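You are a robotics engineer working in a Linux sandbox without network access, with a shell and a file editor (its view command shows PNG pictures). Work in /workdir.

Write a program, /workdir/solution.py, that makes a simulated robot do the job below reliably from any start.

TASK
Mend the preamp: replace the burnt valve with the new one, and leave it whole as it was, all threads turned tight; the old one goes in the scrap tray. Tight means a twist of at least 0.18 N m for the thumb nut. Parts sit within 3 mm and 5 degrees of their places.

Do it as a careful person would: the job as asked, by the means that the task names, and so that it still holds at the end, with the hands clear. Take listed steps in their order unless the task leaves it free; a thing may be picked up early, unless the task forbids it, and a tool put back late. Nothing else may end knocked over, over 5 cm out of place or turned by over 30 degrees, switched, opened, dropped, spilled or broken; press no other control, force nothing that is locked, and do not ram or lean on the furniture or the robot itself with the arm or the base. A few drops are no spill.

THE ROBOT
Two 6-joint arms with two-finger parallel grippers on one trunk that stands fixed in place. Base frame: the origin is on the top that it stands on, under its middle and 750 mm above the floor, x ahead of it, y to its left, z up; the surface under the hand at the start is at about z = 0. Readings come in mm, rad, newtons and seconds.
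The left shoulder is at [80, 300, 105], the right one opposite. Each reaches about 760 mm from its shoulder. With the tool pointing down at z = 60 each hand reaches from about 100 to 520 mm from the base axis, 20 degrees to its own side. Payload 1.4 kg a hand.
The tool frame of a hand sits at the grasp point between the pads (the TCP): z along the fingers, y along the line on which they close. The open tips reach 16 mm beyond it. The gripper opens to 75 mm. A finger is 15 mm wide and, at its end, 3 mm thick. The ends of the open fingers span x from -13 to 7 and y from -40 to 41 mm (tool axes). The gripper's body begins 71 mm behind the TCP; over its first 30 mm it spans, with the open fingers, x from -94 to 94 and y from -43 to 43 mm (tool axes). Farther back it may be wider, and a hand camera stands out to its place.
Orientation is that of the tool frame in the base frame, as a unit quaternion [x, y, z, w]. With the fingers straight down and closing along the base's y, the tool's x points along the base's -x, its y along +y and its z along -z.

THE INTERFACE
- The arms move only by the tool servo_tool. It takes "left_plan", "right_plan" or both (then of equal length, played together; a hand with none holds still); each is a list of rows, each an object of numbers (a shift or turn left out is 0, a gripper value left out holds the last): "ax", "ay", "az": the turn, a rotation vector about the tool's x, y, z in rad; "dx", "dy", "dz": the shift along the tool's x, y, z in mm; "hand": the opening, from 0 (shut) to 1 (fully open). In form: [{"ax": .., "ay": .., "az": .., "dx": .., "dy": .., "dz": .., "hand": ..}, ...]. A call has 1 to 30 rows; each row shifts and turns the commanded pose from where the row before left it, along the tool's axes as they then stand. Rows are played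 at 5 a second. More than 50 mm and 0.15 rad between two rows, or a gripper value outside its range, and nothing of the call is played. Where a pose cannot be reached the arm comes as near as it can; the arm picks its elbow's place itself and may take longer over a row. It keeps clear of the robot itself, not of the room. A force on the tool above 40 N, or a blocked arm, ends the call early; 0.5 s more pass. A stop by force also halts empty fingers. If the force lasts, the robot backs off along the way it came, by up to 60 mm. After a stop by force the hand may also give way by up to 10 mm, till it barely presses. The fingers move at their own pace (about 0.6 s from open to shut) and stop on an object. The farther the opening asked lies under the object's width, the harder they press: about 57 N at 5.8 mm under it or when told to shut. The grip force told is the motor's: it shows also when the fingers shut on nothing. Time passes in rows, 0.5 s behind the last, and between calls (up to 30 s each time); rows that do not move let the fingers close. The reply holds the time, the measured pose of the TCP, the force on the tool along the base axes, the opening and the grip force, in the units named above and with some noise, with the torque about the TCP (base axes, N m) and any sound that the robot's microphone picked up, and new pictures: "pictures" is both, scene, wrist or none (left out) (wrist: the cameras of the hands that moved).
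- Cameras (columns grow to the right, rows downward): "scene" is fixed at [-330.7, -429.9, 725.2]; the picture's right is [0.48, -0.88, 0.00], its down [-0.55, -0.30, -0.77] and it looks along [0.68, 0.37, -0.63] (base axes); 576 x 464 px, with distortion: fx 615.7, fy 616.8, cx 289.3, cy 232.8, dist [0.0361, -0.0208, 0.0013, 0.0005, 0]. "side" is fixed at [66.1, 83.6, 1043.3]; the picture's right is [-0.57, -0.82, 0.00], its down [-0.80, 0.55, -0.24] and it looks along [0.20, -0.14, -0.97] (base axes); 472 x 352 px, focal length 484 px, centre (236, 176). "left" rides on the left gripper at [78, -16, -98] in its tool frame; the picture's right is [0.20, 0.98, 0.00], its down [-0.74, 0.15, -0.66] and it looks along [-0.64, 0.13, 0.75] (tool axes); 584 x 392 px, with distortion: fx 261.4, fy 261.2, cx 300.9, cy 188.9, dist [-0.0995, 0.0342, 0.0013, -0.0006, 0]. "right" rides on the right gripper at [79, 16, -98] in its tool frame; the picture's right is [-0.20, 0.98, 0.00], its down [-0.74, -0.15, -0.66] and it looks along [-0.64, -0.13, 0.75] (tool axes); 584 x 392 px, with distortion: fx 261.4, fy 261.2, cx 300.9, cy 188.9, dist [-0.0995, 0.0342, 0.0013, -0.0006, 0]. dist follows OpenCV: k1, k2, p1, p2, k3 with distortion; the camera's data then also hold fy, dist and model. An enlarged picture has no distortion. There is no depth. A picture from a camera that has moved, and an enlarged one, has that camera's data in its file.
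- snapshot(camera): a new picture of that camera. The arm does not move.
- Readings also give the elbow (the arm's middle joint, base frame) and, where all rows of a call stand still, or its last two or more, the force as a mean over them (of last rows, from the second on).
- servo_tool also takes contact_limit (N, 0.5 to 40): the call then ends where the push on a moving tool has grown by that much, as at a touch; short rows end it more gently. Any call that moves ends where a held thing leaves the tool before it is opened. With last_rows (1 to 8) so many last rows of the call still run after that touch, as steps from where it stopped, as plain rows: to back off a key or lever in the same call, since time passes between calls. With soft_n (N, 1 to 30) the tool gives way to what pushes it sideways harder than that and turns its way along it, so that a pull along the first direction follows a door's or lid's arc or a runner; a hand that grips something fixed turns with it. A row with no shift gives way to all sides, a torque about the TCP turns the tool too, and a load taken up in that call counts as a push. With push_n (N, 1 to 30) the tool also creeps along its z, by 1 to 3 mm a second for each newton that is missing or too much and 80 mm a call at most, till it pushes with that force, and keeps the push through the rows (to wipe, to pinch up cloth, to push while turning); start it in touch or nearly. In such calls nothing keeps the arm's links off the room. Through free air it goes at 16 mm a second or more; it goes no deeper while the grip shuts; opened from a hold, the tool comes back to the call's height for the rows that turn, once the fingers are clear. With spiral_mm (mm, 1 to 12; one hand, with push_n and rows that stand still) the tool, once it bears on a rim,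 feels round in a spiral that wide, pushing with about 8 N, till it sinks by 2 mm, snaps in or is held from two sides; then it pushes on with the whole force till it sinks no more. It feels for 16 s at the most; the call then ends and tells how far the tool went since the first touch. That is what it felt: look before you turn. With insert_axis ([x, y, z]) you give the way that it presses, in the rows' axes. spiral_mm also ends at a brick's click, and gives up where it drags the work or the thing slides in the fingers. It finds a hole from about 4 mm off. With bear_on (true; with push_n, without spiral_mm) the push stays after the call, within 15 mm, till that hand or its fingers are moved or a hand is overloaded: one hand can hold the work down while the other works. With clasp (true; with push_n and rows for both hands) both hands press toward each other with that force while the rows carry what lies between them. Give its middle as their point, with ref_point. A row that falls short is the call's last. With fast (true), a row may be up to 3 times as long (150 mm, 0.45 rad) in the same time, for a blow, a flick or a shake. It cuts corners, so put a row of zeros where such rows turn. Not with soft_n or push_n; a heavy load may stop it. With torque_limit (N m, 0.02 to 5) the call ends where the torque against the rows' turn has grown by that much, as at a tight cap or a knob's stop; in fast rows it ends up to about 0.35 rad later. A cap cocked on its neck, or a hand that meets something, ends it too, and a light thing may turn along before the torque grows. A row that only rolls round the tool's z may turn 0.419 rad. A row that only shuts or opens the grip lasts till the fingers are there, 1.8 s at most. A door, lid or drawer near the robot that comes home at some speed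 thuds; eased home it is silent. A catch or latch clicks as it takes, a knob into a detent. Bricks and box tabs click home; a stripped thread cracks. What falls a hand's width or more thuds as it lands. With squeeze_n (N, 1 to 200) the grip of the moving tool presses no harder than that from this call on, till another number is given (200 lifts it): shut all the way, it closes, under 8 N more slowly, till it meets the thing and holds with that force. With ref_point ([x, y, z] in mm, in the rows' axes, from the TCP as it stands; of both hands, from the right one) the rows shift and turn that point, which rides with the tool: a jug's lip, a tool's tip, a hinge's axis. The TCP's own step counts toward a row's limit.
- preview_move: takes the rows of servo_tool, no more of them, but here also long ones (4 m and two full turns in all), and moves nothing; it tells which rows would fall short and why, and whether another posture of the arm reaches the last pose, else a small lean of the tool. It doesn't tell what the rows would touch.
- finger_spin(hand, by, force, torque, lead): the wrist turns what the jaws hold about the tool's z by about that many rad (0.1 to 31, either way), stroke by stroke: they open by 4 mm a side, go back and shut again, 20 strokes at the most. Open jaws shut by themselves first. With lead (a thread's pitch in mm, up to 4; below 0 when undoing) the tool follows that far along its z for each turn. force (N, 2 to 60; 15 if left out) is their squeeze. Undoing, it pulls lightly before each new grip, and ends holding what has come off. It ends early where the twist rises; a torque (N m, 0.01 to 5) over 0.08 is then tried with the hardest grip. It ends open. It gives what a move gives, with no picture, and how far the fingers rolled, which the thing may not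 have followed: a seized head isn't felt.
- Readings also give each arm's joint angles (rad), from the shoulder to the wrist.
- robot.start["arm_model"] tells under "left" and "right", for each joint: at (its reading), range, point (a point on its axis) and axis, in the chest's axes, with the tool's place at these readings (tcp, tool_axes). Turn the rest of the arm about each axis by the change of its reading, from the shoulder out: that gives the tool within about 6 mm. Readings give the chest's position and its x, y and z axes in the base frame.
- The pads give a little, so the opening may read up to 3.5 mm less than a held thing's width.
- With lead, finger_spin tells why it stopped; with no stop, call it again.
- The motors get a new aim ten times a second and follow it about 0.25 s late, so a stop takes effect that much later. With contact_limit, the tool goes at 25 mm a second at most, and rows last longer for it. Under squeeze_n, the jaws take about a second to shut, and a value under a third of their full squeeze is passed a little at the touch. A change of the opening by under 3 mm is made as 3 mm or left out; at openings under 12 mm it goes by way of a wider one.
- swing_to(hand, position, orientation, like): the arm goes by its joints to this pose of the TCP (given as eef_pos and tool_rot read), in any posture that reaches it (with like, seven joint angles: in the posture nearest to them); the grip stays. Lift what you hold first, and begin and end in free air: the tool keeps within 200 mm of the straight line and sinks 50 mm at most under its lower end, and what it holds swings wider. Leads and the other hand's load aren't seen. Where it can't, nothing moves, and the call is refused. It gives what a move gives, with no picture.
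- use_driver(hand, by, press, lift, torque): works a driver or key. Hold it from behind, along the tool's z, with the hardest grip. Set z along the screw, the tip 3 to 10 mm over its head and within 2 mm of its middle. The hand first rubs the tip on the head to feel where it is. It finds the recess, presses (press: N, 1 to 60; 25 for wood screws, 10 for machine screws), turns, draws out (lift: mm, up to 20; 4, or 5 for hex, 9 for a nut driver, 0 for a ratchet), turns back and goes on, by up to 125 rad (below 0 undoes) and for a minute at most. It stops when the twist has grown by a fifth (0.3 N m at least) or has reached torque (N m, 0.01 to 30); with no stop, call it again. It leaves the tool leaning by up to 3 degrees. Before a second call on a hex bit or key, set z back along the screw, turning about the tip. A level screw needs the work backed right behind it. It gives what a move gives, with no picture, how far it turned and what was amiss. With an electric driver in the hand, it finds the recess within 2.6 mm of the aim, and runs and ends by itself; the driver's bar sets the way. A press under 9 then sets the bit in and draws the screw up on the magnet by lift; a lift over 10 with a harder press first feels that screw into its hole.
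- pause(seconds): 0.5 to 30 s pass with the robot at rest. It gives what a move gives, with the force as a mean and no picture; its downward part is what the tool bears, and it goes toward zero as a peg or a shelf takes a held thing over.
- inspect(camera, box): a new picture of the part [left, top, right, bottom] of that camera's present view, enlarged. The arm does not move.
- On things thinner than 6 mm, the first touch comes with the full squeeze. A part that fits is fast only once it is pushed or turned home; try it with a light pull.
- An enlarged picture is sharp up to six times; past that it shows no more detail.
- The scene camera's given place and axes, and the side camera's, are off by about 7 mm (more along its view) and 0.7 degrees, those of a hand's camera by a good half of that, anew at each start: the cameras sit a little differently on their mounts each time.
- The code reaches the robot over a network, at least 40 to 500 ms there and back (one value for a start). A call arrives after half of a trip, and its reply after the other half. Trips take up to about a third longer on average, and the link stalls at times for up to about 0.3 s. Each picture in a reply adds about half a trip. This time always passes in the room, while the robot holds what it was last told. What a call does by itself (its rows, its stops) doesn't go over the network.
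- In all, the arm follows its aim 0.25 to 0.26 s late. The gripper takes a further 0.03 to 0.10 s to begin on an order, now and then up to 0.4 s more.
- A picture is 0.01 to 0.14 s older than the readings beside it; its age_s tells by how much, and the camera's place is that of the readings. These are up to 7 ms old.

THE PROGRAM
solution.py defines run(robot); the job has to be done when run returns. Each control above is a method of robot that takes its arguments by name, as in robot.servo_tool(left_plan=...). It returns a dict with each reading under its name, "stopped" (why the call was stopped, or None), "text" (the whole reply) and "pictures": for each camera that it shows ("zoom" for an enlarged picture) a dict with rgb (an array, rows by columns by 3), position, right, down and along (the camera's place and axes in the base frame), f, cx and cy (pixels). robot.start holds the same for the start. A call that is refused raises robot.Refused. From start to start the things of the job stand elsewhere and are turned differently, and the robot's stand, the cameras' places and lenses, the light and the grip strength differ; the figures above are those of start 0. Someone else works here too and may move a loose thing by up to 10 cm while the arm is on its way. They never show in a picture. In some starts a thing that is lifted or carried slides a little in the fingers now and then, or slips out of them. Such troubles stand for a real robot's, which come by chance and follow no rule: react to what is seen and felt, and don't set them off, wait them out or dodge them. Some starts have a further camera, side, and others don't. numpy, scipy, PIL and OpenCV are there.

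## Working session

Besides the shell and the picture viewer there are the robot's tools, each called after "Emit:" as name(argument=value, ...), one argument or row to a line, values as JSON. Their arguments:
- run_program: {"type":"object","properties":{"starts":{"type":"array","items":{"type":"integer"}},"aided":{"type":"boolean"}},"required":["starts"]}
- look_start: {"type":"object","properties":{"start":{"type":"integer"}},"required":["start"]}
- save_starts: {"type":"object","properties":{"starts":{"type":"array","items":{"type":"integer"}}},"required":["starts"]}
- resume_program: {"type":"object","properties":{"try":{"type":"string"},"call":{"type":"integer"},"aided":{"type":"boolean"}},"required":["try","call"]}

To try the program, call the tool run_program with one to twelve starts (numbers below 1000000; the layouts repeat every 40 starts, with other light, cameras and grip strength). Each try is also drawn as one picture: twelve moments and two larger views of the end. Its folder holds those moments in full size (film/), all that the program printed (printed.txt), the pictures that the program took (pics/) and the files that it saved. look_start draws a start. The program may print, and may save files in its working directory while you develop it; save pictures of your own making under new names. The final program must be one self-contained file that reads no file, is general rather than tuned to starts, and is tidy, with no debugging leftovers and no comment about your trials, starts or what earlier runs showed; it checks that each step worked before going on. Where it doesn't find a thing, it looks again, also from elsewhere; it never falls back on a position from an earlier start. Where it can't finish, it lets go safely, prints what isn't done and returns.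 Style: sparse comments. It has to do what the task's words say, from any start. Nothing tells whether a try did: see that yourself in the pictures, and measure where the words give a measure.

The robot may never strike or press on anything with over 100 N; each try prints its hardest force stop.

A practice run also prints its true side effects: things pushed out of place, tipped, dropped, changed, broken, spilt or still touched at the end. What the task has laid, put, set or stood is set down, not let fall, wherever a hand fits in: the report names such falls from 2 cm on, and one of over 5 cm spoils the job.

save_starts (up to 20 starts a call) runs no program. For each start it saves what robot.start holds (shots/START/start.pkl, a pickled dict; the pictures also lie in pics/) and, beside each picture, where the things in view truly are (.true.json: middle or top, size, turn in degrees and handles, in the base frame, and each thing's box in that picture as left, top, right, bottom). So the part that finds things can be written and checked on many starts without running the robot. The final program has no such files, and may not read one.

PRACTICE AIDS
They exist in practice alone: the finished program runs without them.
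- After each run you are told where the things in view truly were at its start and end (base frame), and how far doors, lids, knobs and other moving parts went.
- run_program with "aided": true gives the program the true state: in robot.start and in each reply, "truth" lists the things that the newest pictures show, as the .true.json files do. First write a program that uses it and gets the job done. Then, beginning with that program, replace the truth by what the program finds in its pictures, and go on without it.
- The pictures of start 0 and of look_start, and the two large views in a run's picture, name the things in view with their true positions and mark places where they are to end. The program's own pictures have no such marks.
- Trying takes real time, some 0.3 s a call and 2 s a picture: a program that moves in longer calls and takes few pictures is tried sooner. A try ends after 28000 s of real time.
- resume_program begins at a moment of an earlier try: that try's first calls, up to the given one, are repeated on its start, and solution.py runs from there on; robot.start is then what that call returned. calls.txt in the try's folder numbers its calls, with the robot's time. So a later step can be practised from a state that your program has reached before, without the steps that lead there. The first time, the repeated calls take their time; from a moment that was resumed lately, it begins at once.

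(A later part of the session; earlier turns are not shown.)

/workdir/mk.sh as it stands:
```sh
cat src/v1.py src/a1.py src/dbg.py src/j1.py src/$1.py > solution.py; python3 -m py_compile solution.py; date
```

```bash
cd /workdir && cat src/j1.py | sed -n 800,1053p; cat src/dbg.py
```

```text
    def find_burnt(self):
        """A burnt valve's cap has turned white all over; a good one's is a dark mirror."""
        arm = self.right
        disc = np.array([(x, y, 53) for x in range(-6, 7, 2) for y in range(-6, 7, 2)])
        for p, yaw, lean in (((-40, -40, 150), 90, 0), ((-30, -75, 120), 100, 25)):
            self.travel(arm, self.preamp.T @ hand_pose(p, rad(yaw), rad(lean)), OPEN)
            self.look(arm, self.preamp, 24)
            pic = self.close_up(arm, apply(self.preamp.T, SOCKETS.mean(0) + Z * 40))
            caps = [np.percentile(pic.sample(pic.project(apply(inv(arm.camera) @ valve.T, disc))).mean(-1), 25)
                    for valve in self.valves]
            log('caps', caps)  #D
            if max(caps) > 1.6 * min(caps):
                self.burnt = int(np.argmax(caps))
                return
        raise Trouble('neither valve looks burnt')

    def pull(self, old):
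        arm = self.right
        grasps = [hand_pose((0, 0, 44), rad(yaw), rad(lean)) for lean in (15, 25) for yaw in (180, 165, 150, 135, 90)]
        self.take(arm, old, self.choose(arm, old, grasps, [up(old.T, 60)]))
        hand = arm.tool
        for pull in range(6, 43, 6):
            arm.move(up(hand, pull), step=2, free=False)
            if arm.tool[2, 3] - hand[2, 3] > SPIGOT:
                break
        arm.move(up(hand, 50), step=5)
        self.in_hand(arm, old)

    def lay_in_tray(self, old):
        """Stand the valve's foot on the tray's floor, aslant, and let it swing down between the pads."""
        arm, tray = self.right, self.tray
        def floor():
            bearing = arm.bearing(tray.T[:3, 3])
            return pose(tray.T[:3, 3] + 4 * Z, Z * (bearing + wrap(yaw_of(tray.T) - bearing, np.pi / 2)))
        self.travel(arm, floor() @ hand_pose((0, 0, 110), 0, rad(-10)))
        self.look(arm, tray, 30)
        self.in_hand(arm, old)
        if abs(old.at[2, 2]) < 0.5:
            return self.set_down(arm, old, floor())
        foot = apply(old.at, -SPIGOT * Z)
        slant, length = rad(35), norm(foot)
        lean = np.arctan2(foot[0], foot[2]) - slant
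        way = [floor() @ hand_pose((length * np.sin(a) - 36, 0, length * np.cos(a) + 2 + 13 * s), 0, lean * (1 - s))
               for s, a in zip(np.linspace(0, 1, 8), np.linspace(slant, np.pi / 2, 8))]
        arm.move(up(way[0], 50), up(way[0], 15), step=10)
        arm.grip(0, 10)
        arm.move(up(way[0], -2), step=2.5, free=False)
        arm.move(*way, step=4, free=False)
        hand = arm.tool
        old.put(None, floor() @ old.grounded(pose(turn=Y * rad(94)) @ pose((0, 0, -SPIGOT - 9))))
        arm.grip(50)
        arm.move(up(hand, 80), step=10)

    def in_tray(self, old):
        return old.on is None and TRAY[0].gap(apply(inv(self.tray.T) @ old.T, old.waist)) < 0

    def scrap_old(self):
        if self.burnt is None:
            self.find_burnt()
        arm, old = self.right, self.valves[self.burnt]
        if old.on is self.preamp:
            self.pull(old)
        elif old.on is None and not self.in_tray(old):
            self.fetch(arm, old, lambda: self.choose(arm, old, old.holds(arm, [0])))
        if old.on is arm:
            self.lay_in_tray(old)
            if not (self.see(arm, old, 30) or self.hunt(arm, old)):
                print('The burnt valve was laid in the tray, but it is not to be seen there.')
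        if not self.in_tray(old):
            raise Trouble('the burnt valve is not in the tray')

    def stand_in_holder(self, arm):
        """Put the held new valve back in its holder; returns False if the hand holds it too far askew for that."""
        new, holder = self.new, self.holder
        obstacles, points = self.others(new) + ROBOT + TABLE, arm.points(new.opening)
        hand = lambda at, z: holder.T @ up(at, z) @ inv(new.at)

        def cost(at):
            outward = hand(at, 0)[:2, 2] @ unit((holder.T[:3, 3] - arm.pivots[0])[:2])
            room = clearance(apply(hand(at, 0), points), obstacles)
            return arm.shortfall(hand(at, 0)) + arm.shortfall(hand(at, 45)) + max(0, 12 - room) - outward

        at = min((pose(Z * 20, Z * rad(a)) for a in range(0, 360, 15)), key=cost)
        log('holder', cost(at), np.degrees(np.arccos(-new.at[2, 2])))  #D
        if cost(at) > 3:
            return False
        self.travel(arm, pose((hand(at, 0) @ arm.mount)[:3, 1] * (60, 60, 0)) @ hand(at, 45))
        self.look(arm, holder, 30)
        self.travel(arm, hand(at, 30))
        self.insert(arm, new, holder, up(at, SPIGOT), rad(4))
        arm.move(hand(at, -2), step=2, free=False)
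        self.release(arm, new, holder, new.opening)
        new.at = at
        return True

    def socket_grasp(self):
        """A grasp on the new valve with which the hand can offer it to the socket, the right way round."""
        seat = self.preamp.T @ pose(SOCKETS[self.burnt])
        grasps = [hand_pose((0, 0, 45), rad(yaw), rad(lean)) for lean in (30, 35, 25, 40) for yaw in (35, 45, 25, 15, 60)]
        return self.choose(self.left, self.new, grasps, [seat, up(seat, 50)])

    def keyed_grasp(self):
        """Look round the new valve, if it stands, for its stripe, and choose the grasp by that."""
        arm, new = self.left, self.new
        for yaw in (0, -50, 50, -100) if new.stands else ():
            view = pose(new.T[:3, 3], Z * rad(yaw)) @ hand_pose((-50, 0, 100), 0, rad(15))
            if arm.shortfall(view) > 5 or clearance(apply(view, arm.points(OPEN)), self.others() + ROBOT) < 10:
                continue
            self.travel(arm, view, OPEN)
            self.look(arm, new.on or new, 30)
            pic = self.close_up(arm, apply(new.T, 20 * Z))
            self.measure(arm, pic, new, (1.5, 1.5, 0.5), (1, 1, 0.1))
            spin = stripe(pic, inv(arm.camera) @ new.T)
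            if spin is not None:
                new.at = new.at @ spin
                return self.socket_grasp()
        return None

    def over_socket(self, z):
        return self.preamp.T @ pose(SOCKETS[self.burnt] + Z * z) @ inv(self.new.at)

    def offer(self):
        """Bring the held valve to its socket and get its spigot in."""
        arm, new = self.left, self.new
        self.in_hand(arm, new)
        self.find(arm, self.preamp)
        homeward = unit((arm.pivots[0] - self.over_socket(0)[:3, 3]) * (1, 1, 0))
        self.travel(arm, pose(70 * homeward) @ self.over_socket(100))
        self.see(arm, self.preamp, 24)
        self.travel(arm, self.over_socket(40))
        self.look(arm, self.preamp, 20)
        self.in_hand(arm, new)
        arm.move(self.over_socket(40), point=new.at[:3, 3])
        self.insert(arm, new, self.preamp, pose(SOCKETS[self.burnt] + Z * (SPIGOT - 1)), rad(4))

    def push_home(self):
        """Push the valve into its socket and let go of it; returns whether it was heard to snap in."""
        arm, snapped = self.left, False
        arm.move(self.over_socket(0), step=2, free=False)
        for force in (25, 28, 31):
            if not snapped:
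                self.see(arm, self.preamp)
                sound = arm.press(self.over_socket(0), force)['text']
                snapped = 'snap' in sound or 'click' in sound
        log('push', snapped)  #D
        self.release(arm, self.new, self.preamp, 40)
        return snapped

    def plug_in(self):
        arm, new, seat = self.left, self.new, SOCKETS[self.burnt]
        if not self.snapped:
            if new.on is self.preamp:
                self.take(arm, new, self.socket_grasp())
                arm.move(up(arm.tool, 6), step=2, free=False)
            else:
                if new.on is not arm:
                    self.fetch(arm, new, self.keyed_grasp)
                self.offer()
            self.snapped = self.push_home()
        self.look(arm, self.preamp, without=[new])
        seen = self.measure(arm, self.close_up(arm, apply(new.T, 20 * Z)), new, (0.5, 0.5, 5), (2, 2, 0.1)) > 0.6
        if seen and new.at[2, 3] > seat[2] + 6:
            new.put(None, new.T)
            new.lost, self.snapped = True, False
            raise Trouble('the new valve does not sit in its socket')
        new.at = pose(seat + 2 * Z * (not self.snapped))
        if not (self.snapped or seen and self.troubles > 3):
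            raise Trouble('the new valve does not snap in')

    # ------------------------------------------------------------ the whole

    def survey(self):
        right, left = self.right, self.left
        for arm in (right, left):
            arm.find_camera()
            arm.move(up(arm.tool, 160 - arm.tool[2, 3]), hand_pose(np.array([260, -300, 165]) * arm.mirror, 0))
        left.move(hand_pose((215, 205, 160), rad(-10)))
        right.move(hand_pose((200, -200, 168), rad(20)))
        for arm, thing, p in ((right, self.preamp, (270, -160, 0)), (right, self.tray, (290, -380, 0)),
                              (left, self.holder, (290, 190, 0))):
            thing.at = pose(p, Z * rad(-90))
            if not self.seek(arm, thing, thing.T):
                self.find(arm, thing)
        self.travel(left, pose(self.holder.T[:3, 3]) @ hand_pose((-30, 80, 150), rad(-45), rad(15)))
        self.see(left, self.holder, 30)

    def back_off(self, arm):
        """Go straight up, clear of everything."""
        arm.move(arm.tool, free=False)
        if not arm.holds:
            arm.grip(max(44, min(OPEN, arm.width + 18)))
        lowest = apply(arm.tool, self.body(arm, arm.width))[:, 2].min()
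        arm.move(up(arm.tool, np.clip(140 - lowest, 10, 140)), step=8, free=False)
        arm.aim = arm.q

    def recover(self):
        """Get clear and find whatever has slipped out of the fingers or is not where it was."""
        arm = self.busy
        for thing in () if arm.holds else self.load(arm):
            log('SLIP', thing.name, thing.T[:3, 3])  #D
            thing.put(None, thing.grounded(thing.T))
            thing.lost = True
        self.back_off(arm)
        tru(arm, camera=arm.side)  #D
        for thing in self.things:
            if thing.lost:
                self.find(arm, thing)

    def attempt(self, step, *details):
        """Do a step; after a trouble, get clear, look again and go on from where things stand."""
        for self.troubles in range(7):
            try:
                if self.troubles:
                    self.recover()
                return step(*details)
            except Trouble as trouble:
                log('TROUBLE', repr(trouble))  #D
                why = str(trouble)
        raise Stuck(why)

    def let_go(self):
        """Set down what is held and take the hand away, as far as that can be done."""
        arm = self.busy
        with suppress(Trouble):
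            self.back_off(arm)
        with suppress(Trouble):
            for thing in self.load(arm) if arm.holds else ():
                self.set_down(arm, thing, self.spot(arm, thing))
        with suppress(Trouble):
            self.withdraw(arm)


def run(robot):
    job = Job(robot)
    steps = [('finding the preamp, the new valve and the tray', job.survey),
             ('taking off the first nut', job.remove_nut, 0),
             ('taking off the second nut', job.remove_nut, 1),
             ('lifting off the cage', job.remove_cage),
             ('putting the burnt valve in the tray', job.scrap_old),
             ('plugging in the new valve', job.plug_in),
             ('putting the cage back', job.refit_cage),
             ('tightening the second nut', job.refit_nut, 1),
             ('tightening the first nut', job.refit_nut, 0),
             ('taking the hands away', job.withdraw, job.right)]
    for k, (_, *step) in enumerate(steps):
        checkpoint(job, ('start', 'nut0', 'nut1', 'cage', 'open', 'laid', 'plugged', 'caged', 'tight1', 'tight0')[k])  #D
        try:
            job.attempt(*step)
        except (Stuck, robot.Refused) as why:
            print(f'Stopped, because {why}. Not done: ' + '; '.join(what for what, *_ in steps[k:-1]) + '.')
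            job.let_go()
            return
    print('The preamp is mended.')


# ---- development only
import pickle,time,os,json
np.set_printoptions(precision=2,suppress=True,linewidth=220)
T00=time.time()
def log(*a):
    with open('log.txt','a') as f: print(*a,file=f)
_call=Arm.call
NCALL=[0]
def _dcall(self,name,**kw):
    r=_call(self,name,**kw);NCALL[0]+=1
    extra=[l for l in r['text'].split('\n') if not l.startswith(('left_','right_','t:','chest','left joints','right joints','stops so far'))]
    o=' '.join(f"{k[:5]}={len(v) if k.endswith('plan') else v}" for k,v in kw.items() if v is not False)
    if self.side+'_width' in r: log(' ',NCALL[0],o,'t',r['t'],'rt %d'%(time.time()-T00),self.tool[:3,3].round(1),'F',self.read('contact_force'),'T',self.read('ft_torque'),'w',self.width,self.read('finger_force'),'lag',np.degrees(self.aim-self.q).round(1),r['stopped'] or '',extra or '')
    if self.side+'_width' in r:
        with open('calls.jsonl','a') as f: f.write(json.dumps(dict(n=NCALL[0],side=self.side,q=self.q.tolist(),aim=self.aim.tolist(),F=self.read('contact_force').tolist(),T=self.read('ft_torque').tolist(),cut=bool(r['stopped'])))+'\n')
    return r
Arm.call=_dcall
_pic=Arm.picture
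TAG=[''];NPIC=[0]
def _dpic(self,box=None):
    p=_pic(self,box);NCALL[0]+=1
    d={k:v for k,v in p.__dict__.items()}
    d['rgb']=cv2.imencode('.png',p.rgb.astype(np.uint8))[1];d['hidden']=cv2.imencode('.png',p.hidden)[1]
    p.index=NPIC[0];NPIC[0]+=1
    with open('pics.pkl','ab') as f: pickle.dump(dict(tag=TAG[0],pic=d,side=self.side,q=self.q,offset=self.offset.copy(),mount=self.mount,tool=self.tool,width=self.width,call=NCALL[0]),f)
    return p
Arm.picture=_dpic
def note(pic,name,T,outline=None):
    with open('fits.pkl','ab') as f: pickle.dump((pic.index,name,(T,outline(inv(T)[:3,3]) if outline else None),cv2.imencode('.png',pic.hidden)[1]),f)
def tru(arm,names=('thumb nut','valve cage','valve','burnt valve','preamp','valve holder','scrap tray'),camera='scene'):
    r=arm.robot.snapshot(camera=camera);NCALL[0]+=1
    log('  TRUTH',[(t['name'],t['centre'],t['yaw'],t['tilt']) for t in r.get('truth',[]) if t['name'] in names])
class _P(pickle.Pickler):
    def persistent_id(self,o):
        if o is self.robot: return 'robot'
        if isinstance(o,type) and globals().get(o.__name__) is o: return o.__name__
class _U(pickle.Unpickler):
    def persistent_load(self,k): return self.robot if k=='robot' else globals()[k]
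def _flat(o,seen):
    if type(o).__name__ in ('Job','Arm','Picture','Thing','Part','Nut','Valve','Box','Cylinder','Placed','Dome') :
        if id(o) in seen: return ('@ref',id(o))
        seen[id(o)]=1
        return ('@obj',id(o),type(o).__name__,{k:_flat(v,seen) for k,v in o.__dict__.items() if k!='robot'})
    if isinstance(o,list): return [_flat(v,seen) for v in o]
    if isinstance(o,dict): return {k:_flat(v,seen) for k,v in o.items() if k not in('pictures','truth')}
    return o
def _unflat(o,seen,robot):
    if isinstance(o,tuple) and o and isinstance(o[0],str) and o[0]=='@ref': return seen[o[1]]
    if isinstance(o,tuple) and o and isinstance(o[0],str) and o[0]=='@obj':
        x=object.__new__(globals()[o[2]]);seen[o[1]]=x;x.robot=robot
        x.__dict__.update({k:_unflat(v,seen,robot) for k,v in o[3].items()});return x
    if isinstance(o,list): return [_unflat(v,seen,robot) for v in o]
    if isinstance(o,dict): return {k:_unflat(v,seen,robot) for k,v in o.items()}
    return o
def checkpoint(job,name):
    TAG[0]=name;log('CHECK',name,'call',NCALL[0])
    pickle.dump((_flat(job,{}),NCALL[0]),open(f'ck_{name}.pkl','wb'))
def restore(robot,path):
    o,NCALL[0]=pickle.load(open(path,'rb'));job=_unflat(o,{},robot)
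    job.right.readings=job.left.readings
    return job
def guarded(f):
    def run(robot):
        try: f(robot)
        except Exception as e:
            import traceback;log(traceback.format_exc());print('EXC',repr(e)[:150])
    return run
```

```bash
cd /workdir && cp solution.py src/sol_026.py && sh mk.sh e12 && cat src/a1.py
```

```text
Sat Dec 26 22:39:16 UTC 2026


# ---------------------------------------------------------------- the arms

# A finger's outline in the tool frame, with the jaws shut; the left hand is the mirror image.
FINGERS = np.array([
    [[5.6, -23.7, -69.9], [7.0, -22.2, -49.8], [7.3, -6.7, -13.2], [7.2, -2.1, 13.0],
     [6.5, 0.1, 14.7], [-5.9, 0.5, 13.1], [-45.0, -1.5, -30.4]],
    [[6.3, 25.7, -62.1], [6.6, 25.5, -54.9], [6.6, 7.9, -12.9], [6.4, 3.2, 13.6],
     [6.0, 0.6, 16.5], [-8.6, 0.0, 10.3], [-45.0, 2.2, -30.3]]])
FINGER_EDGES = ((1, 2), (2, 3), (3, 5), (5, 6), (2, 6), (1, 6), (4, 7), (6, 8), (5, 7))
RAILS = np.array([[[6.6, -11.5, -64.6], [6.6, -5.5, -64.6]], [[-0.7, 6.0, -71.2], [-0.5, 24.0, -71.3]]])
MOUNTS = {'right': pose([78.6, 16.3, -98.3], rad([-29.51, -36.24, 96.81])),
          'left': pose([78.6, -16.3, -98.7], rad([-34.34, -27.98, 74.72]))}
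OPEN = 75.0
TIP = 15.0
STICTION = rad([0.4, 0.8, 0.8, 0.5, 0.5, 0.6])
LAG = rad([0.28, 0.6, 0.62, 0.4, 0.38, 0.45])
STIFFNESS = np.array([80.0, 80, 80, 10, 10, 10])
SHAKE = (1.5, -1.35, 1.2, -1.05, 0.95, -0.85, 0.75, -0.65, 0.55, -0.45, 0.3, 0)


class Trouble(Exception):
    """A step has gone wrong and may be tried again."""


class Stuck(Exception):
    """The job cannot be finished."""


def hand_pose(p, yaw, lean=0.0, toward=None):
    """Fingers down at p, the camera looking along yaw; the fingers lean toward that bearing."""
    toward = yaw if toward is None else toward
    return pose(p, lean * np.array([np.sin(toward), -np.cos(toward), 0])) @ pose(turn=Z * yaw) @ pose(turn=Y * np.pi)


def blend(A, B, share):
    out = A @ pose(turn=turn_of(inv(A) @ B) * share)
    out[:3, 3] = A[:3, 3] + (B[:3, 3] - A[:3, 3]) * share
    return out


class Arm:
    def __init__(self, robot, side, readings):
        self.robot, self.side, self.readings = robot, side, readings
        model, chest = robot.start['arm_model'][side], np.array(robot.start['chest position'])
        self.used = [i for i, axis in enumerate(model['axis']) if norm(axis) > 0.5]
        self.zero = np.array(model['at'])[self.used]
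        self.low, self.high = (np.array(model['range'])[self.used] + rad([1.2, -1.2])).T
        # Past these angles the arm would meet the camera mast or fold on to its own shoulder.
        self.low[0], self.high[0], self.high[2] = rad([-87, 87, 143])
        self.pivots = np.array(model['point'])[self.used] + chest
        self.axes = unit(np.array(model['axis'])[self.used])
        self.home = frame(model['tool_axes'], np.array(model['tcp']) + chest)
        self.mirror = np.array([1, 1 if side == 'right' else -1, 1])
        self.mount, self.lens = MOUNTS[side], Picture(robot.start['pictures'][side])
        self.offset = np.zeros(6)
        self.aim, self.holds, self.sightings = self.q, 0.0, []

    def read(self, name):
        return np.array(self.readings[f'{self.side}_{name}'])

    q = property(lambda self: self.read('joint angles')[self.used])
    width = property(lambda self: float(self.read('width')))
    tool = T = property(lambda self: self.forward(self.q + self.offset))
    camera = property(lambda self: self.tool @ self.mount)

    def chain(self, q):
        T, points, axes = np.eye(4), [], []
        for point, axis, angle in zip(self.pivots, self.axes, q - self.zero):
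            points.append(apply(T, point))
            axes.append(T[:3, :3] @ axis)
            T = T @ pose(point, axis * angle) @ pose(-point)
        return T @ self.home, np.array(points), np.array(axes)

    def forward(self, q):
        return self.chain(q)[0]

    def solve(self, T, near=None, point=(0, 0, 0)):
        """Motor angles for the true pose T. At a joint's end the point keeps its place and the tool leans."""
        q = np.clip(self.aim if near is None else near, self.low, self.high)
        for _ in range(40):
            now, points, axes = self.chain(q + self.offset)
            p = apply(now, point)
            miss = np.r_[apply(T, point) - p, 25 * turn_of(T @ inv(now))]
            J = np.vstack([np.cross(axes, p - points).T, 25 * axes.T])
            free = np.ones(6, bool)
            for _ in range(3):
                step = np.linalg.solve((J * free).T @ (J * free) + 2 * np.eye(6), (J * free).T @ miss)
                free &= ~(((q <= self.low) & (step < 0)) | ((q >= self.high) & (step > 0)))
            before, q = q, np.clip(q + step * min(1, 0.35 / (np.abs(step).max() + 1e-12)), self.low, self.high)
            if np.abs(q - before).max() < 2e-5:
                break
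        return q

    def shortfall(self, T):
        """How far the arm stays from T: degrees of lean, and as many again for each mm."""
        off = inv(T) @ self.forward(self.solve(T, self.zero) + self.offset)
        return np.degrees(norm(turn_of(off))) + norm(off[:3, 3])

    def call(self, name, **options):
        reply = getattr(self.robot, name)(**options)
        self.readings.update({k: v for k, v in reply.items() if k.startswith(('left_', 'right_'))})
        return reply

    def play(self, aims, opening=None, **options):
        """Lead the motors' aim through these joint angles, after setting the jaws; returns the last reply."""
        rows = [] if opening is None else [{'hand': float(np.clip(opening / OPEN, 0, 1))}]
        T, pace = self.forward(self.aim), 3 if options.get('fast') else 1
        for q in aims:
            goal = self.forward(q)
            whole = inv(T) @ goal
            n = int(max(norm(whole[:3, 3]) / 48, norm(turn_of(whole)) / 0.146) / pace) + 1
            for after in [blend(T, goal, k / n) for k in range(1, n)] + [goal]:
                step, T = inv(T) @ after, after
                rows.append(dict(zip(('dx', 'dy', 'dz', 'ax', 'ay', 'az'),
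                                     np.r_[step[:3, 3], turn_of(step)].tolist())))
            self.aim = q
        if opening:
            self.holds = 0.0
        for k in range(0, len(rows), 30):
            reply = self.call('servo_tool', **{f'{self.side}_plan': rows[k:k + 30]}, **options)
            reply['cut'] = bool(reply['stopped']) or 'out of reach' in reply['text']
            if reply['cut']:
                self.aim = self.q
                break
        if self.holds and reply['stopped']:
            self.call('pause', seconds=1)
        if self.width < self.holds - 8:
            self.holds = 0.0
            raise Trouble('a thing slipped out of the fingers')
        if reply['cut'] and 'torque_limit' not in options:
            raise Trouble(f'the {self.side} arm is stopped on its way')
        return reply

    def route(self, poses, step=30.0, turn=0.13, point=(0, 0, 0), since=None):
        """Joint angles along straight lines through these true poses."""
        q, T, out = self.q, self.tool if since is None else since, []
        for goal in poses:
            whole = inv(T) @ goal
            n = int(max(norm(whole[:3, 3]) / step, norm(turn_of(whole)) / turn)) + 1
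            for k in range(1, n + 1):
                q = self.solve(blend(T, goal, k / n), q, point)
                out.append(q)
            T = goal
        return out

    def led(self, path):
        """The aims that make the motors follow this path despite their friction."""
        out, before, lead = [], self.q, np.clip((self.aim - self.q) / LAG, -1, 1)
        for q in path:
            lead = np.clip(lead + (q - before) / rad(0.1), -1, 1)
            out.append(np.clip(q + lead * LAG, self.low - rad(0.9), self.high + rad(0.9)))
            before = q
        return out

    def move(self, *poses, step=30.0, turn=0.13, point=(0, 0, 0), free=True, **options):
        """Follow the poses. In free air, what the joints miss is put down to their sag."""
        path = self.route(poses, step, turn, point)
        reply = self.play(self.led(path), **options)
        if free and not reply['cut']:
            log('miss %.1f' % norm((self.forward(path[-1] + self.offset) - self.tool)[:3, 3]))  #D
            if norm((self.forward(path[-1] + self.offset) - self.tool)[:3, 3]) > 18:
                raise Trouble(f'the {self.side} hand is held up by something')
            self.aim = self.aim + 0.35 * np.clip(self.q - path[-1], -STICTION, STICTION)
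        return reply

    def press(self, T, force):
        """Hold the pose, bear straight down with about this force and ease off again."""
        q = self.solve(T, self.q)
        tool, points, axes = self.chain(q + self.offset)
        push = -np.cross(axes, tool[:3, 3] - points)[:, 2] * force / 1000 / STIFFNESS
        shares = (0, 0.2, 0.4, 0.55, 0.7, 0.8, 0.9, 1, 1, 1, 1, 0.8, 0.6, 0.4, 0.2, 0.1)
        return self.play([np.clip(q + push * share, self.low, self.high) for share in shares])

    def settle(self, T, within=0.8, tries=4, point=(0, 0, 0)):
        """Shake the joints down on to T, making up for sag but not for an obstacle; returns the distance left."""
        goal, before, sag = self.solve(T, point=point), np.inf, 0
        for _ in range(tries):
            self.play([np.clip(goal + STICTION * a * (1, 1, -1, 1, 1, 1), self.low - rad(0.9),
                               self.high + rad(0.9)) for a in SHAKE])
            miss = norm(apply(self.tool, point) - apply(self.forward(goal + self.offset), point))
            log('settle %.1f' % miss)  #D
            if miss < within:
                break
            if miss > max(3, 0.75 * before):
                self.aim = self.aim - sag
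                break
            before, sag = miss, (0.9 if miss > 2 else 0.5) * (self.q - goal)
            self.aim = self.aim + sag
        return miss

    def grip(self, opening, squeeze=200):
        return self.play([], opening, squeeze_n=squeeze)

    def bearing(self, p):
        return np.arctan2(*(np.array(p) - self.pivots[0])[1::-1])

    def box(self, P, zoom):
        """The part of the picture, smaller by zoom, around a point in the camera's frame."""
        half = self.lens.size / zoom / 2
        centre = np.clip(self.lens.project(np.array(P)), half, self.lens.size - half)
        return np.r_[centre - half, centre + half]

    def fingers(self):
        return (FINGERS + np.array([-1, 1])[:, None, None] * Y * self.width / 2) * self.mirror

    def points(self, opening):
        """Points all over the hand, in the tool frame."""
        parts = [Box((-94, -43, -101), (94, 43, -71), ANY).points(), Box((-50, -62, -75), (10, 62, -66), ANY).points()]
        for finger, side in zip(FINGERS, (-1, 1)):
            corners = np.vstack([finger, [[7, 0, -66], [-45, 0, -66]]]) + side * Y * opening / 2
            parts += [np.linspace(corners[i], corners[j], 7) for i, j in FINGER_EDGES]
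        return np.vstack(parts) * self.mirror

    def picture(self, box=None):
        if box is None:
            reply = self.robot.snapshot(camera=self.side)
        else:
            reply = self.robot.inspect(camera=self.side, box=[int(v) for v in box])
        return Picture(next(iter(reply['pictures'].values())))

    def masked(self, pic, things=()):
        """Mark where the hand and these things hide the view."""
        parts = [np.array([[7, -62, -64], [7, 40, -64], [0, 62, -70], [25, 62, -100], [25, -62, -100]]) * self.mirror]
        for finger in self.fingers():
            y = finger[4, 1]
            parts += [np.vstack([finger[2:], [7, y, -13]]),
                      np.vstack([finger[[0, 1, 2, 6]], [7, y, -13], [7, y, -70], [-45, y, -70], [6, finger[0, 1], -72]])]
        pic.hidden[:] = 0
        for points in parts + [apply(inv(self.tool) @ thing.T, thing.points) for thing in things]:
            pic.hide(apply(inv(self.mount), points))
        return pic

    def find_camera(self):
        """Measure how the camera sits on its mount from the outline of the open fingers."""
        parts = [line(a, b, a - 20 * Z, DARK, 1.2) for a, b in RAILS * self.mirror]
        for finger in self.fingers():
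            parts += [line(a, b, finger.mean(0), DARK, 2.2) for a, b in zip(finger, finger[1:])]
        rows = np.vstack(parts)
        pic, stated = self.picture(), inv(MOUNTS[self.side])
        starts = []
        for depth in (-7, 0, 7):
            for T in shifted(pic, lambda eye: rows, pose(Z * depth) @ stated, 20, 2):
                starts.append(pose(apply(T, (0, 0, -25)) - apply(stated, (0, 0, -25))) @ stated)
        best = max((fit(pic, lambda eye: rows, stated, 12, 0.8, pose(MOUNTS[self.side][:3, 3]),
                        (10, 8, 6, 4, 3, 2, 2), T) for T in starts), key=lambda f: f.count)
        self.mount = inv(best.T)
        return best.share

    def calibrate(self, name, seen):
        """Find the joints' offsets that make all views of the things on the table agree."""
        if any(name == known and np.abs(q - self.q).max() < 0.08 for known, q, _ in self.sightings[-1:]):
            return
        self.sightings = self.sightings[-13:] + [(name, self.q, self.mount @ seen)]

        def misses(degrees):
            out, before = [degrees / (1, 1, 1, 4, 4, 4)], {}
            for known, q, S in self.sightings:
                tool = self.forward(q + rad(degrees))
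                yaw = yaw_of(tool @ S)
                p = tool[:3, 3] - apply(pose(turn=Z * yaw), inv(S)[:3, 3])
                out.append(np.r_[(tool @ S)[:2, 2] / rad(0.8), p[2] / 2])
                if known in before:
                    out.append(np.r_[(p - before[known][0])[:2] / 2.5, wrap(yaw - before[known][1], np.pi / 2) / rad(0.6)])
                before[known] = p, yaw
            return np.concatenate(out)

        rough = least_squares(misses, np.degrees(self.offset), loss='soft_l1', max_nfev=8).x
        self.offset = rad(least_squares(misses, rough, loss='cauchy', f_scale=2, max_nfev=6).x)

    def level(self, seen, height=0.0):
        """Correct the joints' offsets by a thing that stands upright; returns where it stands."""
        loose = np.array([1.0, 1.0, 1.0, 2.0, 1.5, 1.0])
        for _ in range(3):
            T, points, axes = self.chain(self.q + self.offset)
            thing = T @ self.mount @ seen
            miss = np.r_[np.cross(thing[:3, 2], Z)[:2], height - thing[2, 3]]
            J = np.vstack([axes[:, :2].T, np.cross(axes, thing[:3, 3] - points)[:, 2]]) * loose
            self.offset = self.offset + loose * (np.linalg.pinv(J) @ miss)
        return self.camera @ seen
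```

Emit:
run_program(
  starts=[5,101,107,114,120,121],
  aided=true,
)

```text
start 5: the program ran to its end; ended at 614 s after 310 calls; force stops 0; side effects: none; picture: runs/027_start5/film.png
truly, at the start (base frame, mm): preamp middle [227.0, -157.0, 64.0], turned -87.0 degrees; valve cage middle [225.0, -117.0, 75.0], turned -87.0 degrees; valve middle [285.0, 207.0, 42.0], turned -66.0 degrees; thumb nut middle [222.0, -56.0, 121.0], turned -87.0 degrees; thumb nut middle [228.0, -178.0, 121.0], turned -87.0 degrees; scrap tray inside top [300.0, -368.0, 4.0], turned -90.0 degrees; green plug middle [452.0, 309.0, 7.0], turned -90.0 degrees; red lead middle [334.0, 329.0, 4.0]; green plug middle [452.0, 349.0, 7.0], turned -90.0 degrees; blue lead middle [334.0, 389.0, 4.0]; valve holder middle [285.0, 207.0, 10.0], turned -66.0 degrees; red plug middle [242.0, 309.0, 7.0], turned -90.0 degrees; green lead middle [545.0, 329.0, 4.0]; red plug middle [242.0, 349.0, 7.0], turned -90.0 degrees; blue plug middle [242.0, 369.0, 7.0], turned -90.0 degrees; yellow lead middle [334.0, 449.0, 4.0]
truly, at the end (base frame, mm): preamp middle [227.0, -157.0, 64.0], turned -87.0 degrees; valve cage middle [291.0, 77.0, 39.0], turned -151.0 degrees; valve middle [224.0, -91.0, 73.0], turned -87.0 degrees; valve middle [322.0, 42.0, 16.0], turned -64.0 degrees; thumb nut middle [99.0, -120.0, 8.0], turned -130.0 degrees; thumb nut middle [176.0, 89.0, 14.0], turned -105.0 degrees; burnt valve middle [304.0, -366.0, 19.0], turned 74.0 degrees; scrap tray inside top [300.0, -368.0, 4.0], turned -90.0 degrees; red plug middle [242.0, 349.0, 7.0], turned -90.0 degrees; blue plug middle [242.0, 369.0, 7.0], turned -90.0 degrees; red plug middle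 [242.0, 309.0, 7.0], turned -90.0 degrees; blue plug middle [242.0, 409.0, 7.0], turned -90.0 degrees; scrap tray middle [300.0, -368.0, 15.0], turned -90.0 degrees; red lead middle [334.0, 329.0, 4.0]; blue lead middle [334.0, 389.0, 4.0]; white plug middle [242.0, -461.0, 7.0], turned -90.0 degrees
{'nut0': 50, 'laid': 206, 'tight1': 63, 'plugged': 66}
Stopped, because there is no room for the left hand. Not done: plugging in the new valve; putting the cage back; tightening the second nut; tightening the first nut.

start 101: the program ran to its end; ended at 1200 s after 593 calls; force stops 0; side effects: none; picture: runs/027_start101/film.png
truly, at the start (base frame, mm): preamp middle [263.0, -155.0, 64.0], turned -94.0 degrees; valve cage middle [266.0, -115.0, 75.0], turned -94.0 degrees; valve middle [267.0, -90.0, 73.0], turned -94.0 degrees; valve middle [283.0, 202.0, 42.0], turned -97.0 degrees; thumb nut middle [270.0, -55.0, 121.0], turned -94.0 degrees; thumb nut middle [262.0, -176.0, 121.0], turned -94.0 degrees; burnt valve middle [264.0, -141.0, 73.0], turned -94.0 degrees; scrap tray inside top [305.0, -370.0, 4.0], turned -90.0 degrees; green plug middle [452.0, 309.0, 7.0], turned -90.0 degrees; red lead middle [334.0, 329.0, 4.0]; green plug middle [452.0, 349.0, 7.0], turned -90.0 degrees; blue lead middle [334.0, 389.0, 4.0]; scrap tray middle [305.0, -370.0, 15.0], turned -90.0 degrees; valve holder middle [283.0, 202.0, 10.0], turned -97.0 degrees; red plug middle [242.0, 309.0, 7.0], turned -90.0 degrees; green lead middle [545.0, 329.0, 4.0]
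truly, at the end (base frame, mm): preamp middle [263.0, -155.0, 64.0], turned -94.0 degrees; valve cage middle [266.0, -115.0, 75.0], turned -94.0 degrees; valve middle [267.0, -89.0, 73.0], turned -94.0 degrees; valve middle [264.0, -141.0, 73.0], turned -94.0 degrees; thumb nut middle [270.0, -55.0, 121.0], turned -48.0 degrees; thumb nut middle [262.0, -176.0, 121.0], turned -24.0 degrees; burnt valve middle [308.0, -370.0, 19.0], turned 75.0 degrees; scrap tray inside top [305.0, -370.0, 4.0], turned -90.0 degrees; red plug middle [242.0, 349.0, 7.0], turned -90.0 degrees; blue plug middle [242.0, 369.0, 7.0], turned -90.0 degrees; red plug middle [242.0, 309.0, 7.0], turned -90.0 degrees; scrap tray middle [305.0, -370.0, 15.0], turned -90.0 degrees; blue plug middle [242.0, 409.0, 7.0], turned -90.0 degrees; red lead middle [334.0, 329.0, 4.0]; yellow plug middle [242.0, 429.0, 7.0], turned -90.0 degrees; blue lead middle [334.0, 389.0, 4.0]
{'nut0': 97, 'open': 23, 'tight1': 198, 'cage': 35}
The preamp is mended.

start 107: the program ran to its end; ended at 1011 s after 529 calls; force stops 0; side effects: none; picture: runs/027_start107/film.png
truly, at the start (base frame, mm): preamp middle [256.0, -142.0, 64.0], turned -93.0 degrees; valve cage middle [259.0, -102.0, 75.0], turned -93.0 degrees; valve middle [281.0, 239.0, 42.0], turned -78.0 degrees; thumb nut middle [262.0, -41.0, 121.0], turned -93.0 degrees; thumb nut middle [255.0, -163.0, 121.0], turned -93.0 degrees; scrap tray inside top [262.0, -364.0, 4.0], turned -100.0 degrees; green plug middle [452.0, 309.0, 7.0], turned -90.0 degrees; red lead middle [334.0, 329.0, 4.0]; green plug middle [452.0, 349.0, 7.0], turned -90.0 degrees; blue lead middle [334.0, 389.0, 4.0]; valve holder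 middle [281.0, 239.0, 10.0], turned -78.0 degrees; red plug middle [242.0, 309.0, 7.0], turned -90.0 degrees; green lead middle [545.0, 329.0, 4.0]; scrap tray middle [262.0, -364.0, 15.0], turned -100.0 degrees; red plug middle [242.0, 349.0, 7.0], turned -90.0 degrees; blue plug middle [242.0, 369.0, 7.0], turned -90.0 degrees
truly, at the end (base frame, mm): preamp middle [256.0, -142.0, 64.0], turned -93.0 degrees; valve cage middle [258.0, -101.0, 75.0], turned -93.0 degrees; valve middle [260.0, -76.0, 73.0], turned -93.0 degrees; valve middle [257.0, -128.0, 73.0], turned -93.0 degrees; thumb nut middle [262.0, -41.0, 121.0], turned -90.0 degrees; thumb nut middle [255.0, -163.0, 121.0], turned -68.0 degrees; burnt valve middle [266.0, -366.0, 19.0], turned 64.0 degrees; scrap tray inside top [262.0, -364.0, 4.0], turned -100.0 degrees; red plug middle [242.0, 349.0, 7.0], turned -90.0 degrees; blue plug middle [242.0, 369.0, 7.0], turned -90.0 degrees; red plug middle [242.0, 309.0, 7.0], turned -90.0 degrees; scrap tray middle [262.0, -364.0, 15.0], turned -100.0 degrees; blue plug middle [242.0, 409.0, 7.0], turned -90.0 degrees; red lead middle [334.0, 329.0, 4.0]; blue lead middle [334.0, 389.0, 4.0]; valve holder middle [280.0, 239.0, 10.0], turned -78.0 degrees
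{'nut0': 93, 'laid': 20, 'tight1': 204, 'plugged': 71}
The preamp is mended.

start 114: the program ran to its end; ended at 1070 s after 551 calls; force stops 0; side effects: none; picture: runs/027_start114/film.png
truly, at the start (base frame, mm): preamp middle [244.0, -140.0, 64.0], turned -103.0 degrees; valve cage middle [253.0, -101.0, 75.0], turned -103.0 degrees; valve middle [259.0, -76.0, 73.0], turned -103.0 degrees; valve middle [290.0, 238.0, 42.0], turned -88.0 degrees; thumb nut middle [267.0, -42.0, 121.0], turned -103.0 degrees; thumb nut middle [239.0, -160.0, 121.0], turned -103.0 degrees; burnt valve middle [247.0, -126.0, 73.0], turned -103.0 degrees; scrap tray inside top [296.0, -373.0, 4.0], turned -88.0 degrees; green plug middle [452.0, 309.0, 7.0], turned -90.0 degrees; red lead middle [334.0, 329.0, 4.0]; green plug middle [452.0, 349.0, 7.0], turned -90.0 degrees; blue lead middle [334.0, 389.0, 4.0]; valve holder middle [290.0, 238.0, 10.0], turned -88.0 degrees; scrap tray middle [296.0, -373.0, 15.0], turned -88.0 degrees; red plug middle [242.0, 309.0, 7.0], turned -90.0 degrees; green lead middle [545.0, 329.0, 4.0]
truly, at the end (base frame, mm): preamp middle [244.0, -140.0, 64.0], turned -103.0 degrees; valve cage middle [254.0, -101.0, 75.0], turned -103.0 degrees; valve middle [259.0, -76.0, 73.0], turned -103.0 degrees; valve middle [247.0, -126.0, 73.0], turned -103.0 degrees; thumb nut middle [267.0, -42.0, 121.0], turned -101.0 degrees; thumb nut middle [163.0, 119.0, 14.0], turned -104.0 degrees; burnt valve middle [301.0, -374.0, 19.0], turned 76.0 degrees; scrap tray inside top [296.0, -373.0, 4.0], turned -88.0 degrees; red plug middle [242.0, 349.0, 7.0], turned -90.0 degrees; blue plug middle [242.0, 369.0, 7.0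], turned -90.0 degrees; red plug middle [242.0, 309.0, 7.0], turned -90.0 degrees; scrap tray middle [296.0, -373.0, 15.0], turned -88.0 degrees; blue plug middle [242.0, 409.0, 7.0], turned -90.0 degrees; red lead middle [334.0, 329.0, 4.0]; yellow plug middle [242.0, 429.0, 7.0], turned -90.0 degrees; blue lead middle [334.0, 389.0, 4.0]
{'nut0': 55, 'laid': 201, 'tight1': 237, 'cage': 21}
Stopped, because the right arm is stopped on its way. Not done: tightening the first nut.

start 120: the program ran to its end; ended at 598 s after 296 calls; force stops 0; side effects: none; picture: runs/027_start120/film.png
truly, at the start (base frame, mm): preamp middle [273.0, -148.0, 64.0], turned -84.0 degrees; valve cage middle [269.0, -108.0, 75.0], turned -84.0 degrees; valve middle [266.0, -82.0, 73.0], turned -84.0 degrees; valve middle [275.0, 204.0, 42.0], turned -86.0 degrees; thumb nut middle [263.0, -47.0, 121.0], turned -84.0 degrees; thumb nut middle [275.0, -169.0, 121.0], turned -84.0 degrees; burnt valve middle [271.0, -134.0, 73.0], turned -84.0 degrees; scrap tray inside top [307.0, -376.0, 4.0], turned -88.0 degrees; green plug middle [452.0, 309.0, 7.0], turned -90.0 degrees; red lead middle [334.0, 329.0, 4.0]; green plug middle [452.0, 349.0, 7.0], turned -90.0 degrees; blue lead middle [334.0, 389.0, 4.0]; scrap tray middle [307.0, -376.0, 15.0], turned -88.0 degrees; red plug middle [242.0, 309.0, 7.0], turned -90.0 degrees; valve holder middle [275.0, 204.0, 10.0], turned -86.0 degrees; green lead middle [545.0, 329.0, 4.0]
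truly, at the end (base frame, mm): preamp middle [273.0, -148.0, 64.0], turned -84.0 degrees; valve cage middle [182.0, 18.0, 43.0], turned -170.0 degrees; valve middle [266.0, -82.0, 73.0], turned -84.0 degrees; valve middle [271.0, -134.0, 73.0], turned -84.0 degrees; thumb nut middle [133.0, -30.0, 8.0], turned -133.0 degrees; thumb nut middle [119.0, -88.0, 8.0], turned -160.0 degrees; burnt valve middle [311.0, -374.0, 19.0], turned 77.0 degrees; scrap tray inside top [307.0, -376.0, 4.0], turned -88.0 degrees; red plug middle [242.0, 349.0, 7.0], turned -90.0 degrees; blue plug middle [242.0, 369.0, 7.0], turned -90.0 degrees; red plug middle [242.0, 309.0, 7.0], turned -90.0 degrees; scrap tray middle [307.0, -376.0, 15.0], turned -88.0 degrees; blue plug middle [242.0, 409.0, 7.0], turned -90.0 degrees; red lead middle [334.0, 329.0, 4.0]; blue lead middle [334.0, 389.0, 4.0]; yellow plug middle [242.0, 429.0, 7.0], turned -90.0 degrees
{'nut0': 75, 'open': 53, 'tight1': 197, 'plugged': 78}
Stopped, because the cage cannot be found. Not done: putting the cage back; tightening the second nut; tightening the first nut.

start 121: the program ran to its end; ended at 1279 s after 662 calls; force stops 0; side effects: none; picture: runs/027_start121/film.png
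truly, at the start (base frame, mm): preamp middle [256.0, -152.0, 64.0], turned -94.0 degrees; valve cage middle [259.0, -112.0, 75.0], turned -94.0 degrees; valve middle [285.0, 221.0, 42.0], turned -101.0 degrees; thumb nut middle [263.0, -51.0, 121.0], turned -94.0 degrees; thumb nut middle [255.0, -173.0, 121.0], turned -94.0 degrees; burnt valve middle [257.0, -138.0, 73.0], turned -94.0 degrees; scrap tray inside top [288.0, -372.0, 4.0], turned -88.0 degrees; green plug middle [452.0, 309.0, 7.0], turned -90.0 degrees; red lead middle [334.0, 329.0, 4.0]; green plug middle [452.0, 349.0, 7.0], turned -90.0 degrees; blue lead middle [334.0, 389.0, 4.0]; valve holder middle [285.0, 221.0, 10.0], turned -101.0 degrees; scrap tray middle [288.0, -372.0, 15.0], turned -88.0 degrees; red plug middle [242.0, 309.0, 7.0], turned -90.0 degrees; green lead middle [545.0, 329.0, 4.0]; red plug middle [242.0, 349.0, 7.0], turned -90.0 degrees
truly, at the end (base frame, mm): preamp middle [256.0, -152.0, 64.0], turned -94.0 degrees; valve cage middle [259.0, -112.0, 75.0], turned -94.0 degrees; valve middle [260.0, -86.0, 73.0], turned -94.0 degrees; valve middle [257.0, -138.0, 73.0], turned -94.0 degrees; thumb nut middle [263.0, -51.0, 121.0], turned 145.0 degrees; thumb nut middle [255.0, -173.0, 121.0], turned -63.0 degrees; burnt valve middle [292.0, -373.0, 19.0], turned -71.0 degrees; scrap tray inside top [288.0, -372.0, 4.0], turned -88.0 degrees; red plug middle [242.0, 349.0, 7.0], turned -90.0 degrees; blue plug middle [242.0, 369.0, 7.0], turned -90.0 degrees; scrap tray middle [288.0, -372.0, 15.0], turned -88.0 degrees; red plug middle [242.0, 309.0, 7.0], turned -90.0 degrees; blue plug middle [242.0, 409.0, 7.0], turned -90.0 degrees; red lead middle [334.0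, 329.0, 4.0]; blue lead middle [334.0, 389.0, 4.0]; yellow plug middle [242.0, 429.0, 7.0], turned -90.0 degrees
{'nut0': 69, 'laid': 60, 'caged': 248}
The preamp is mended.
```

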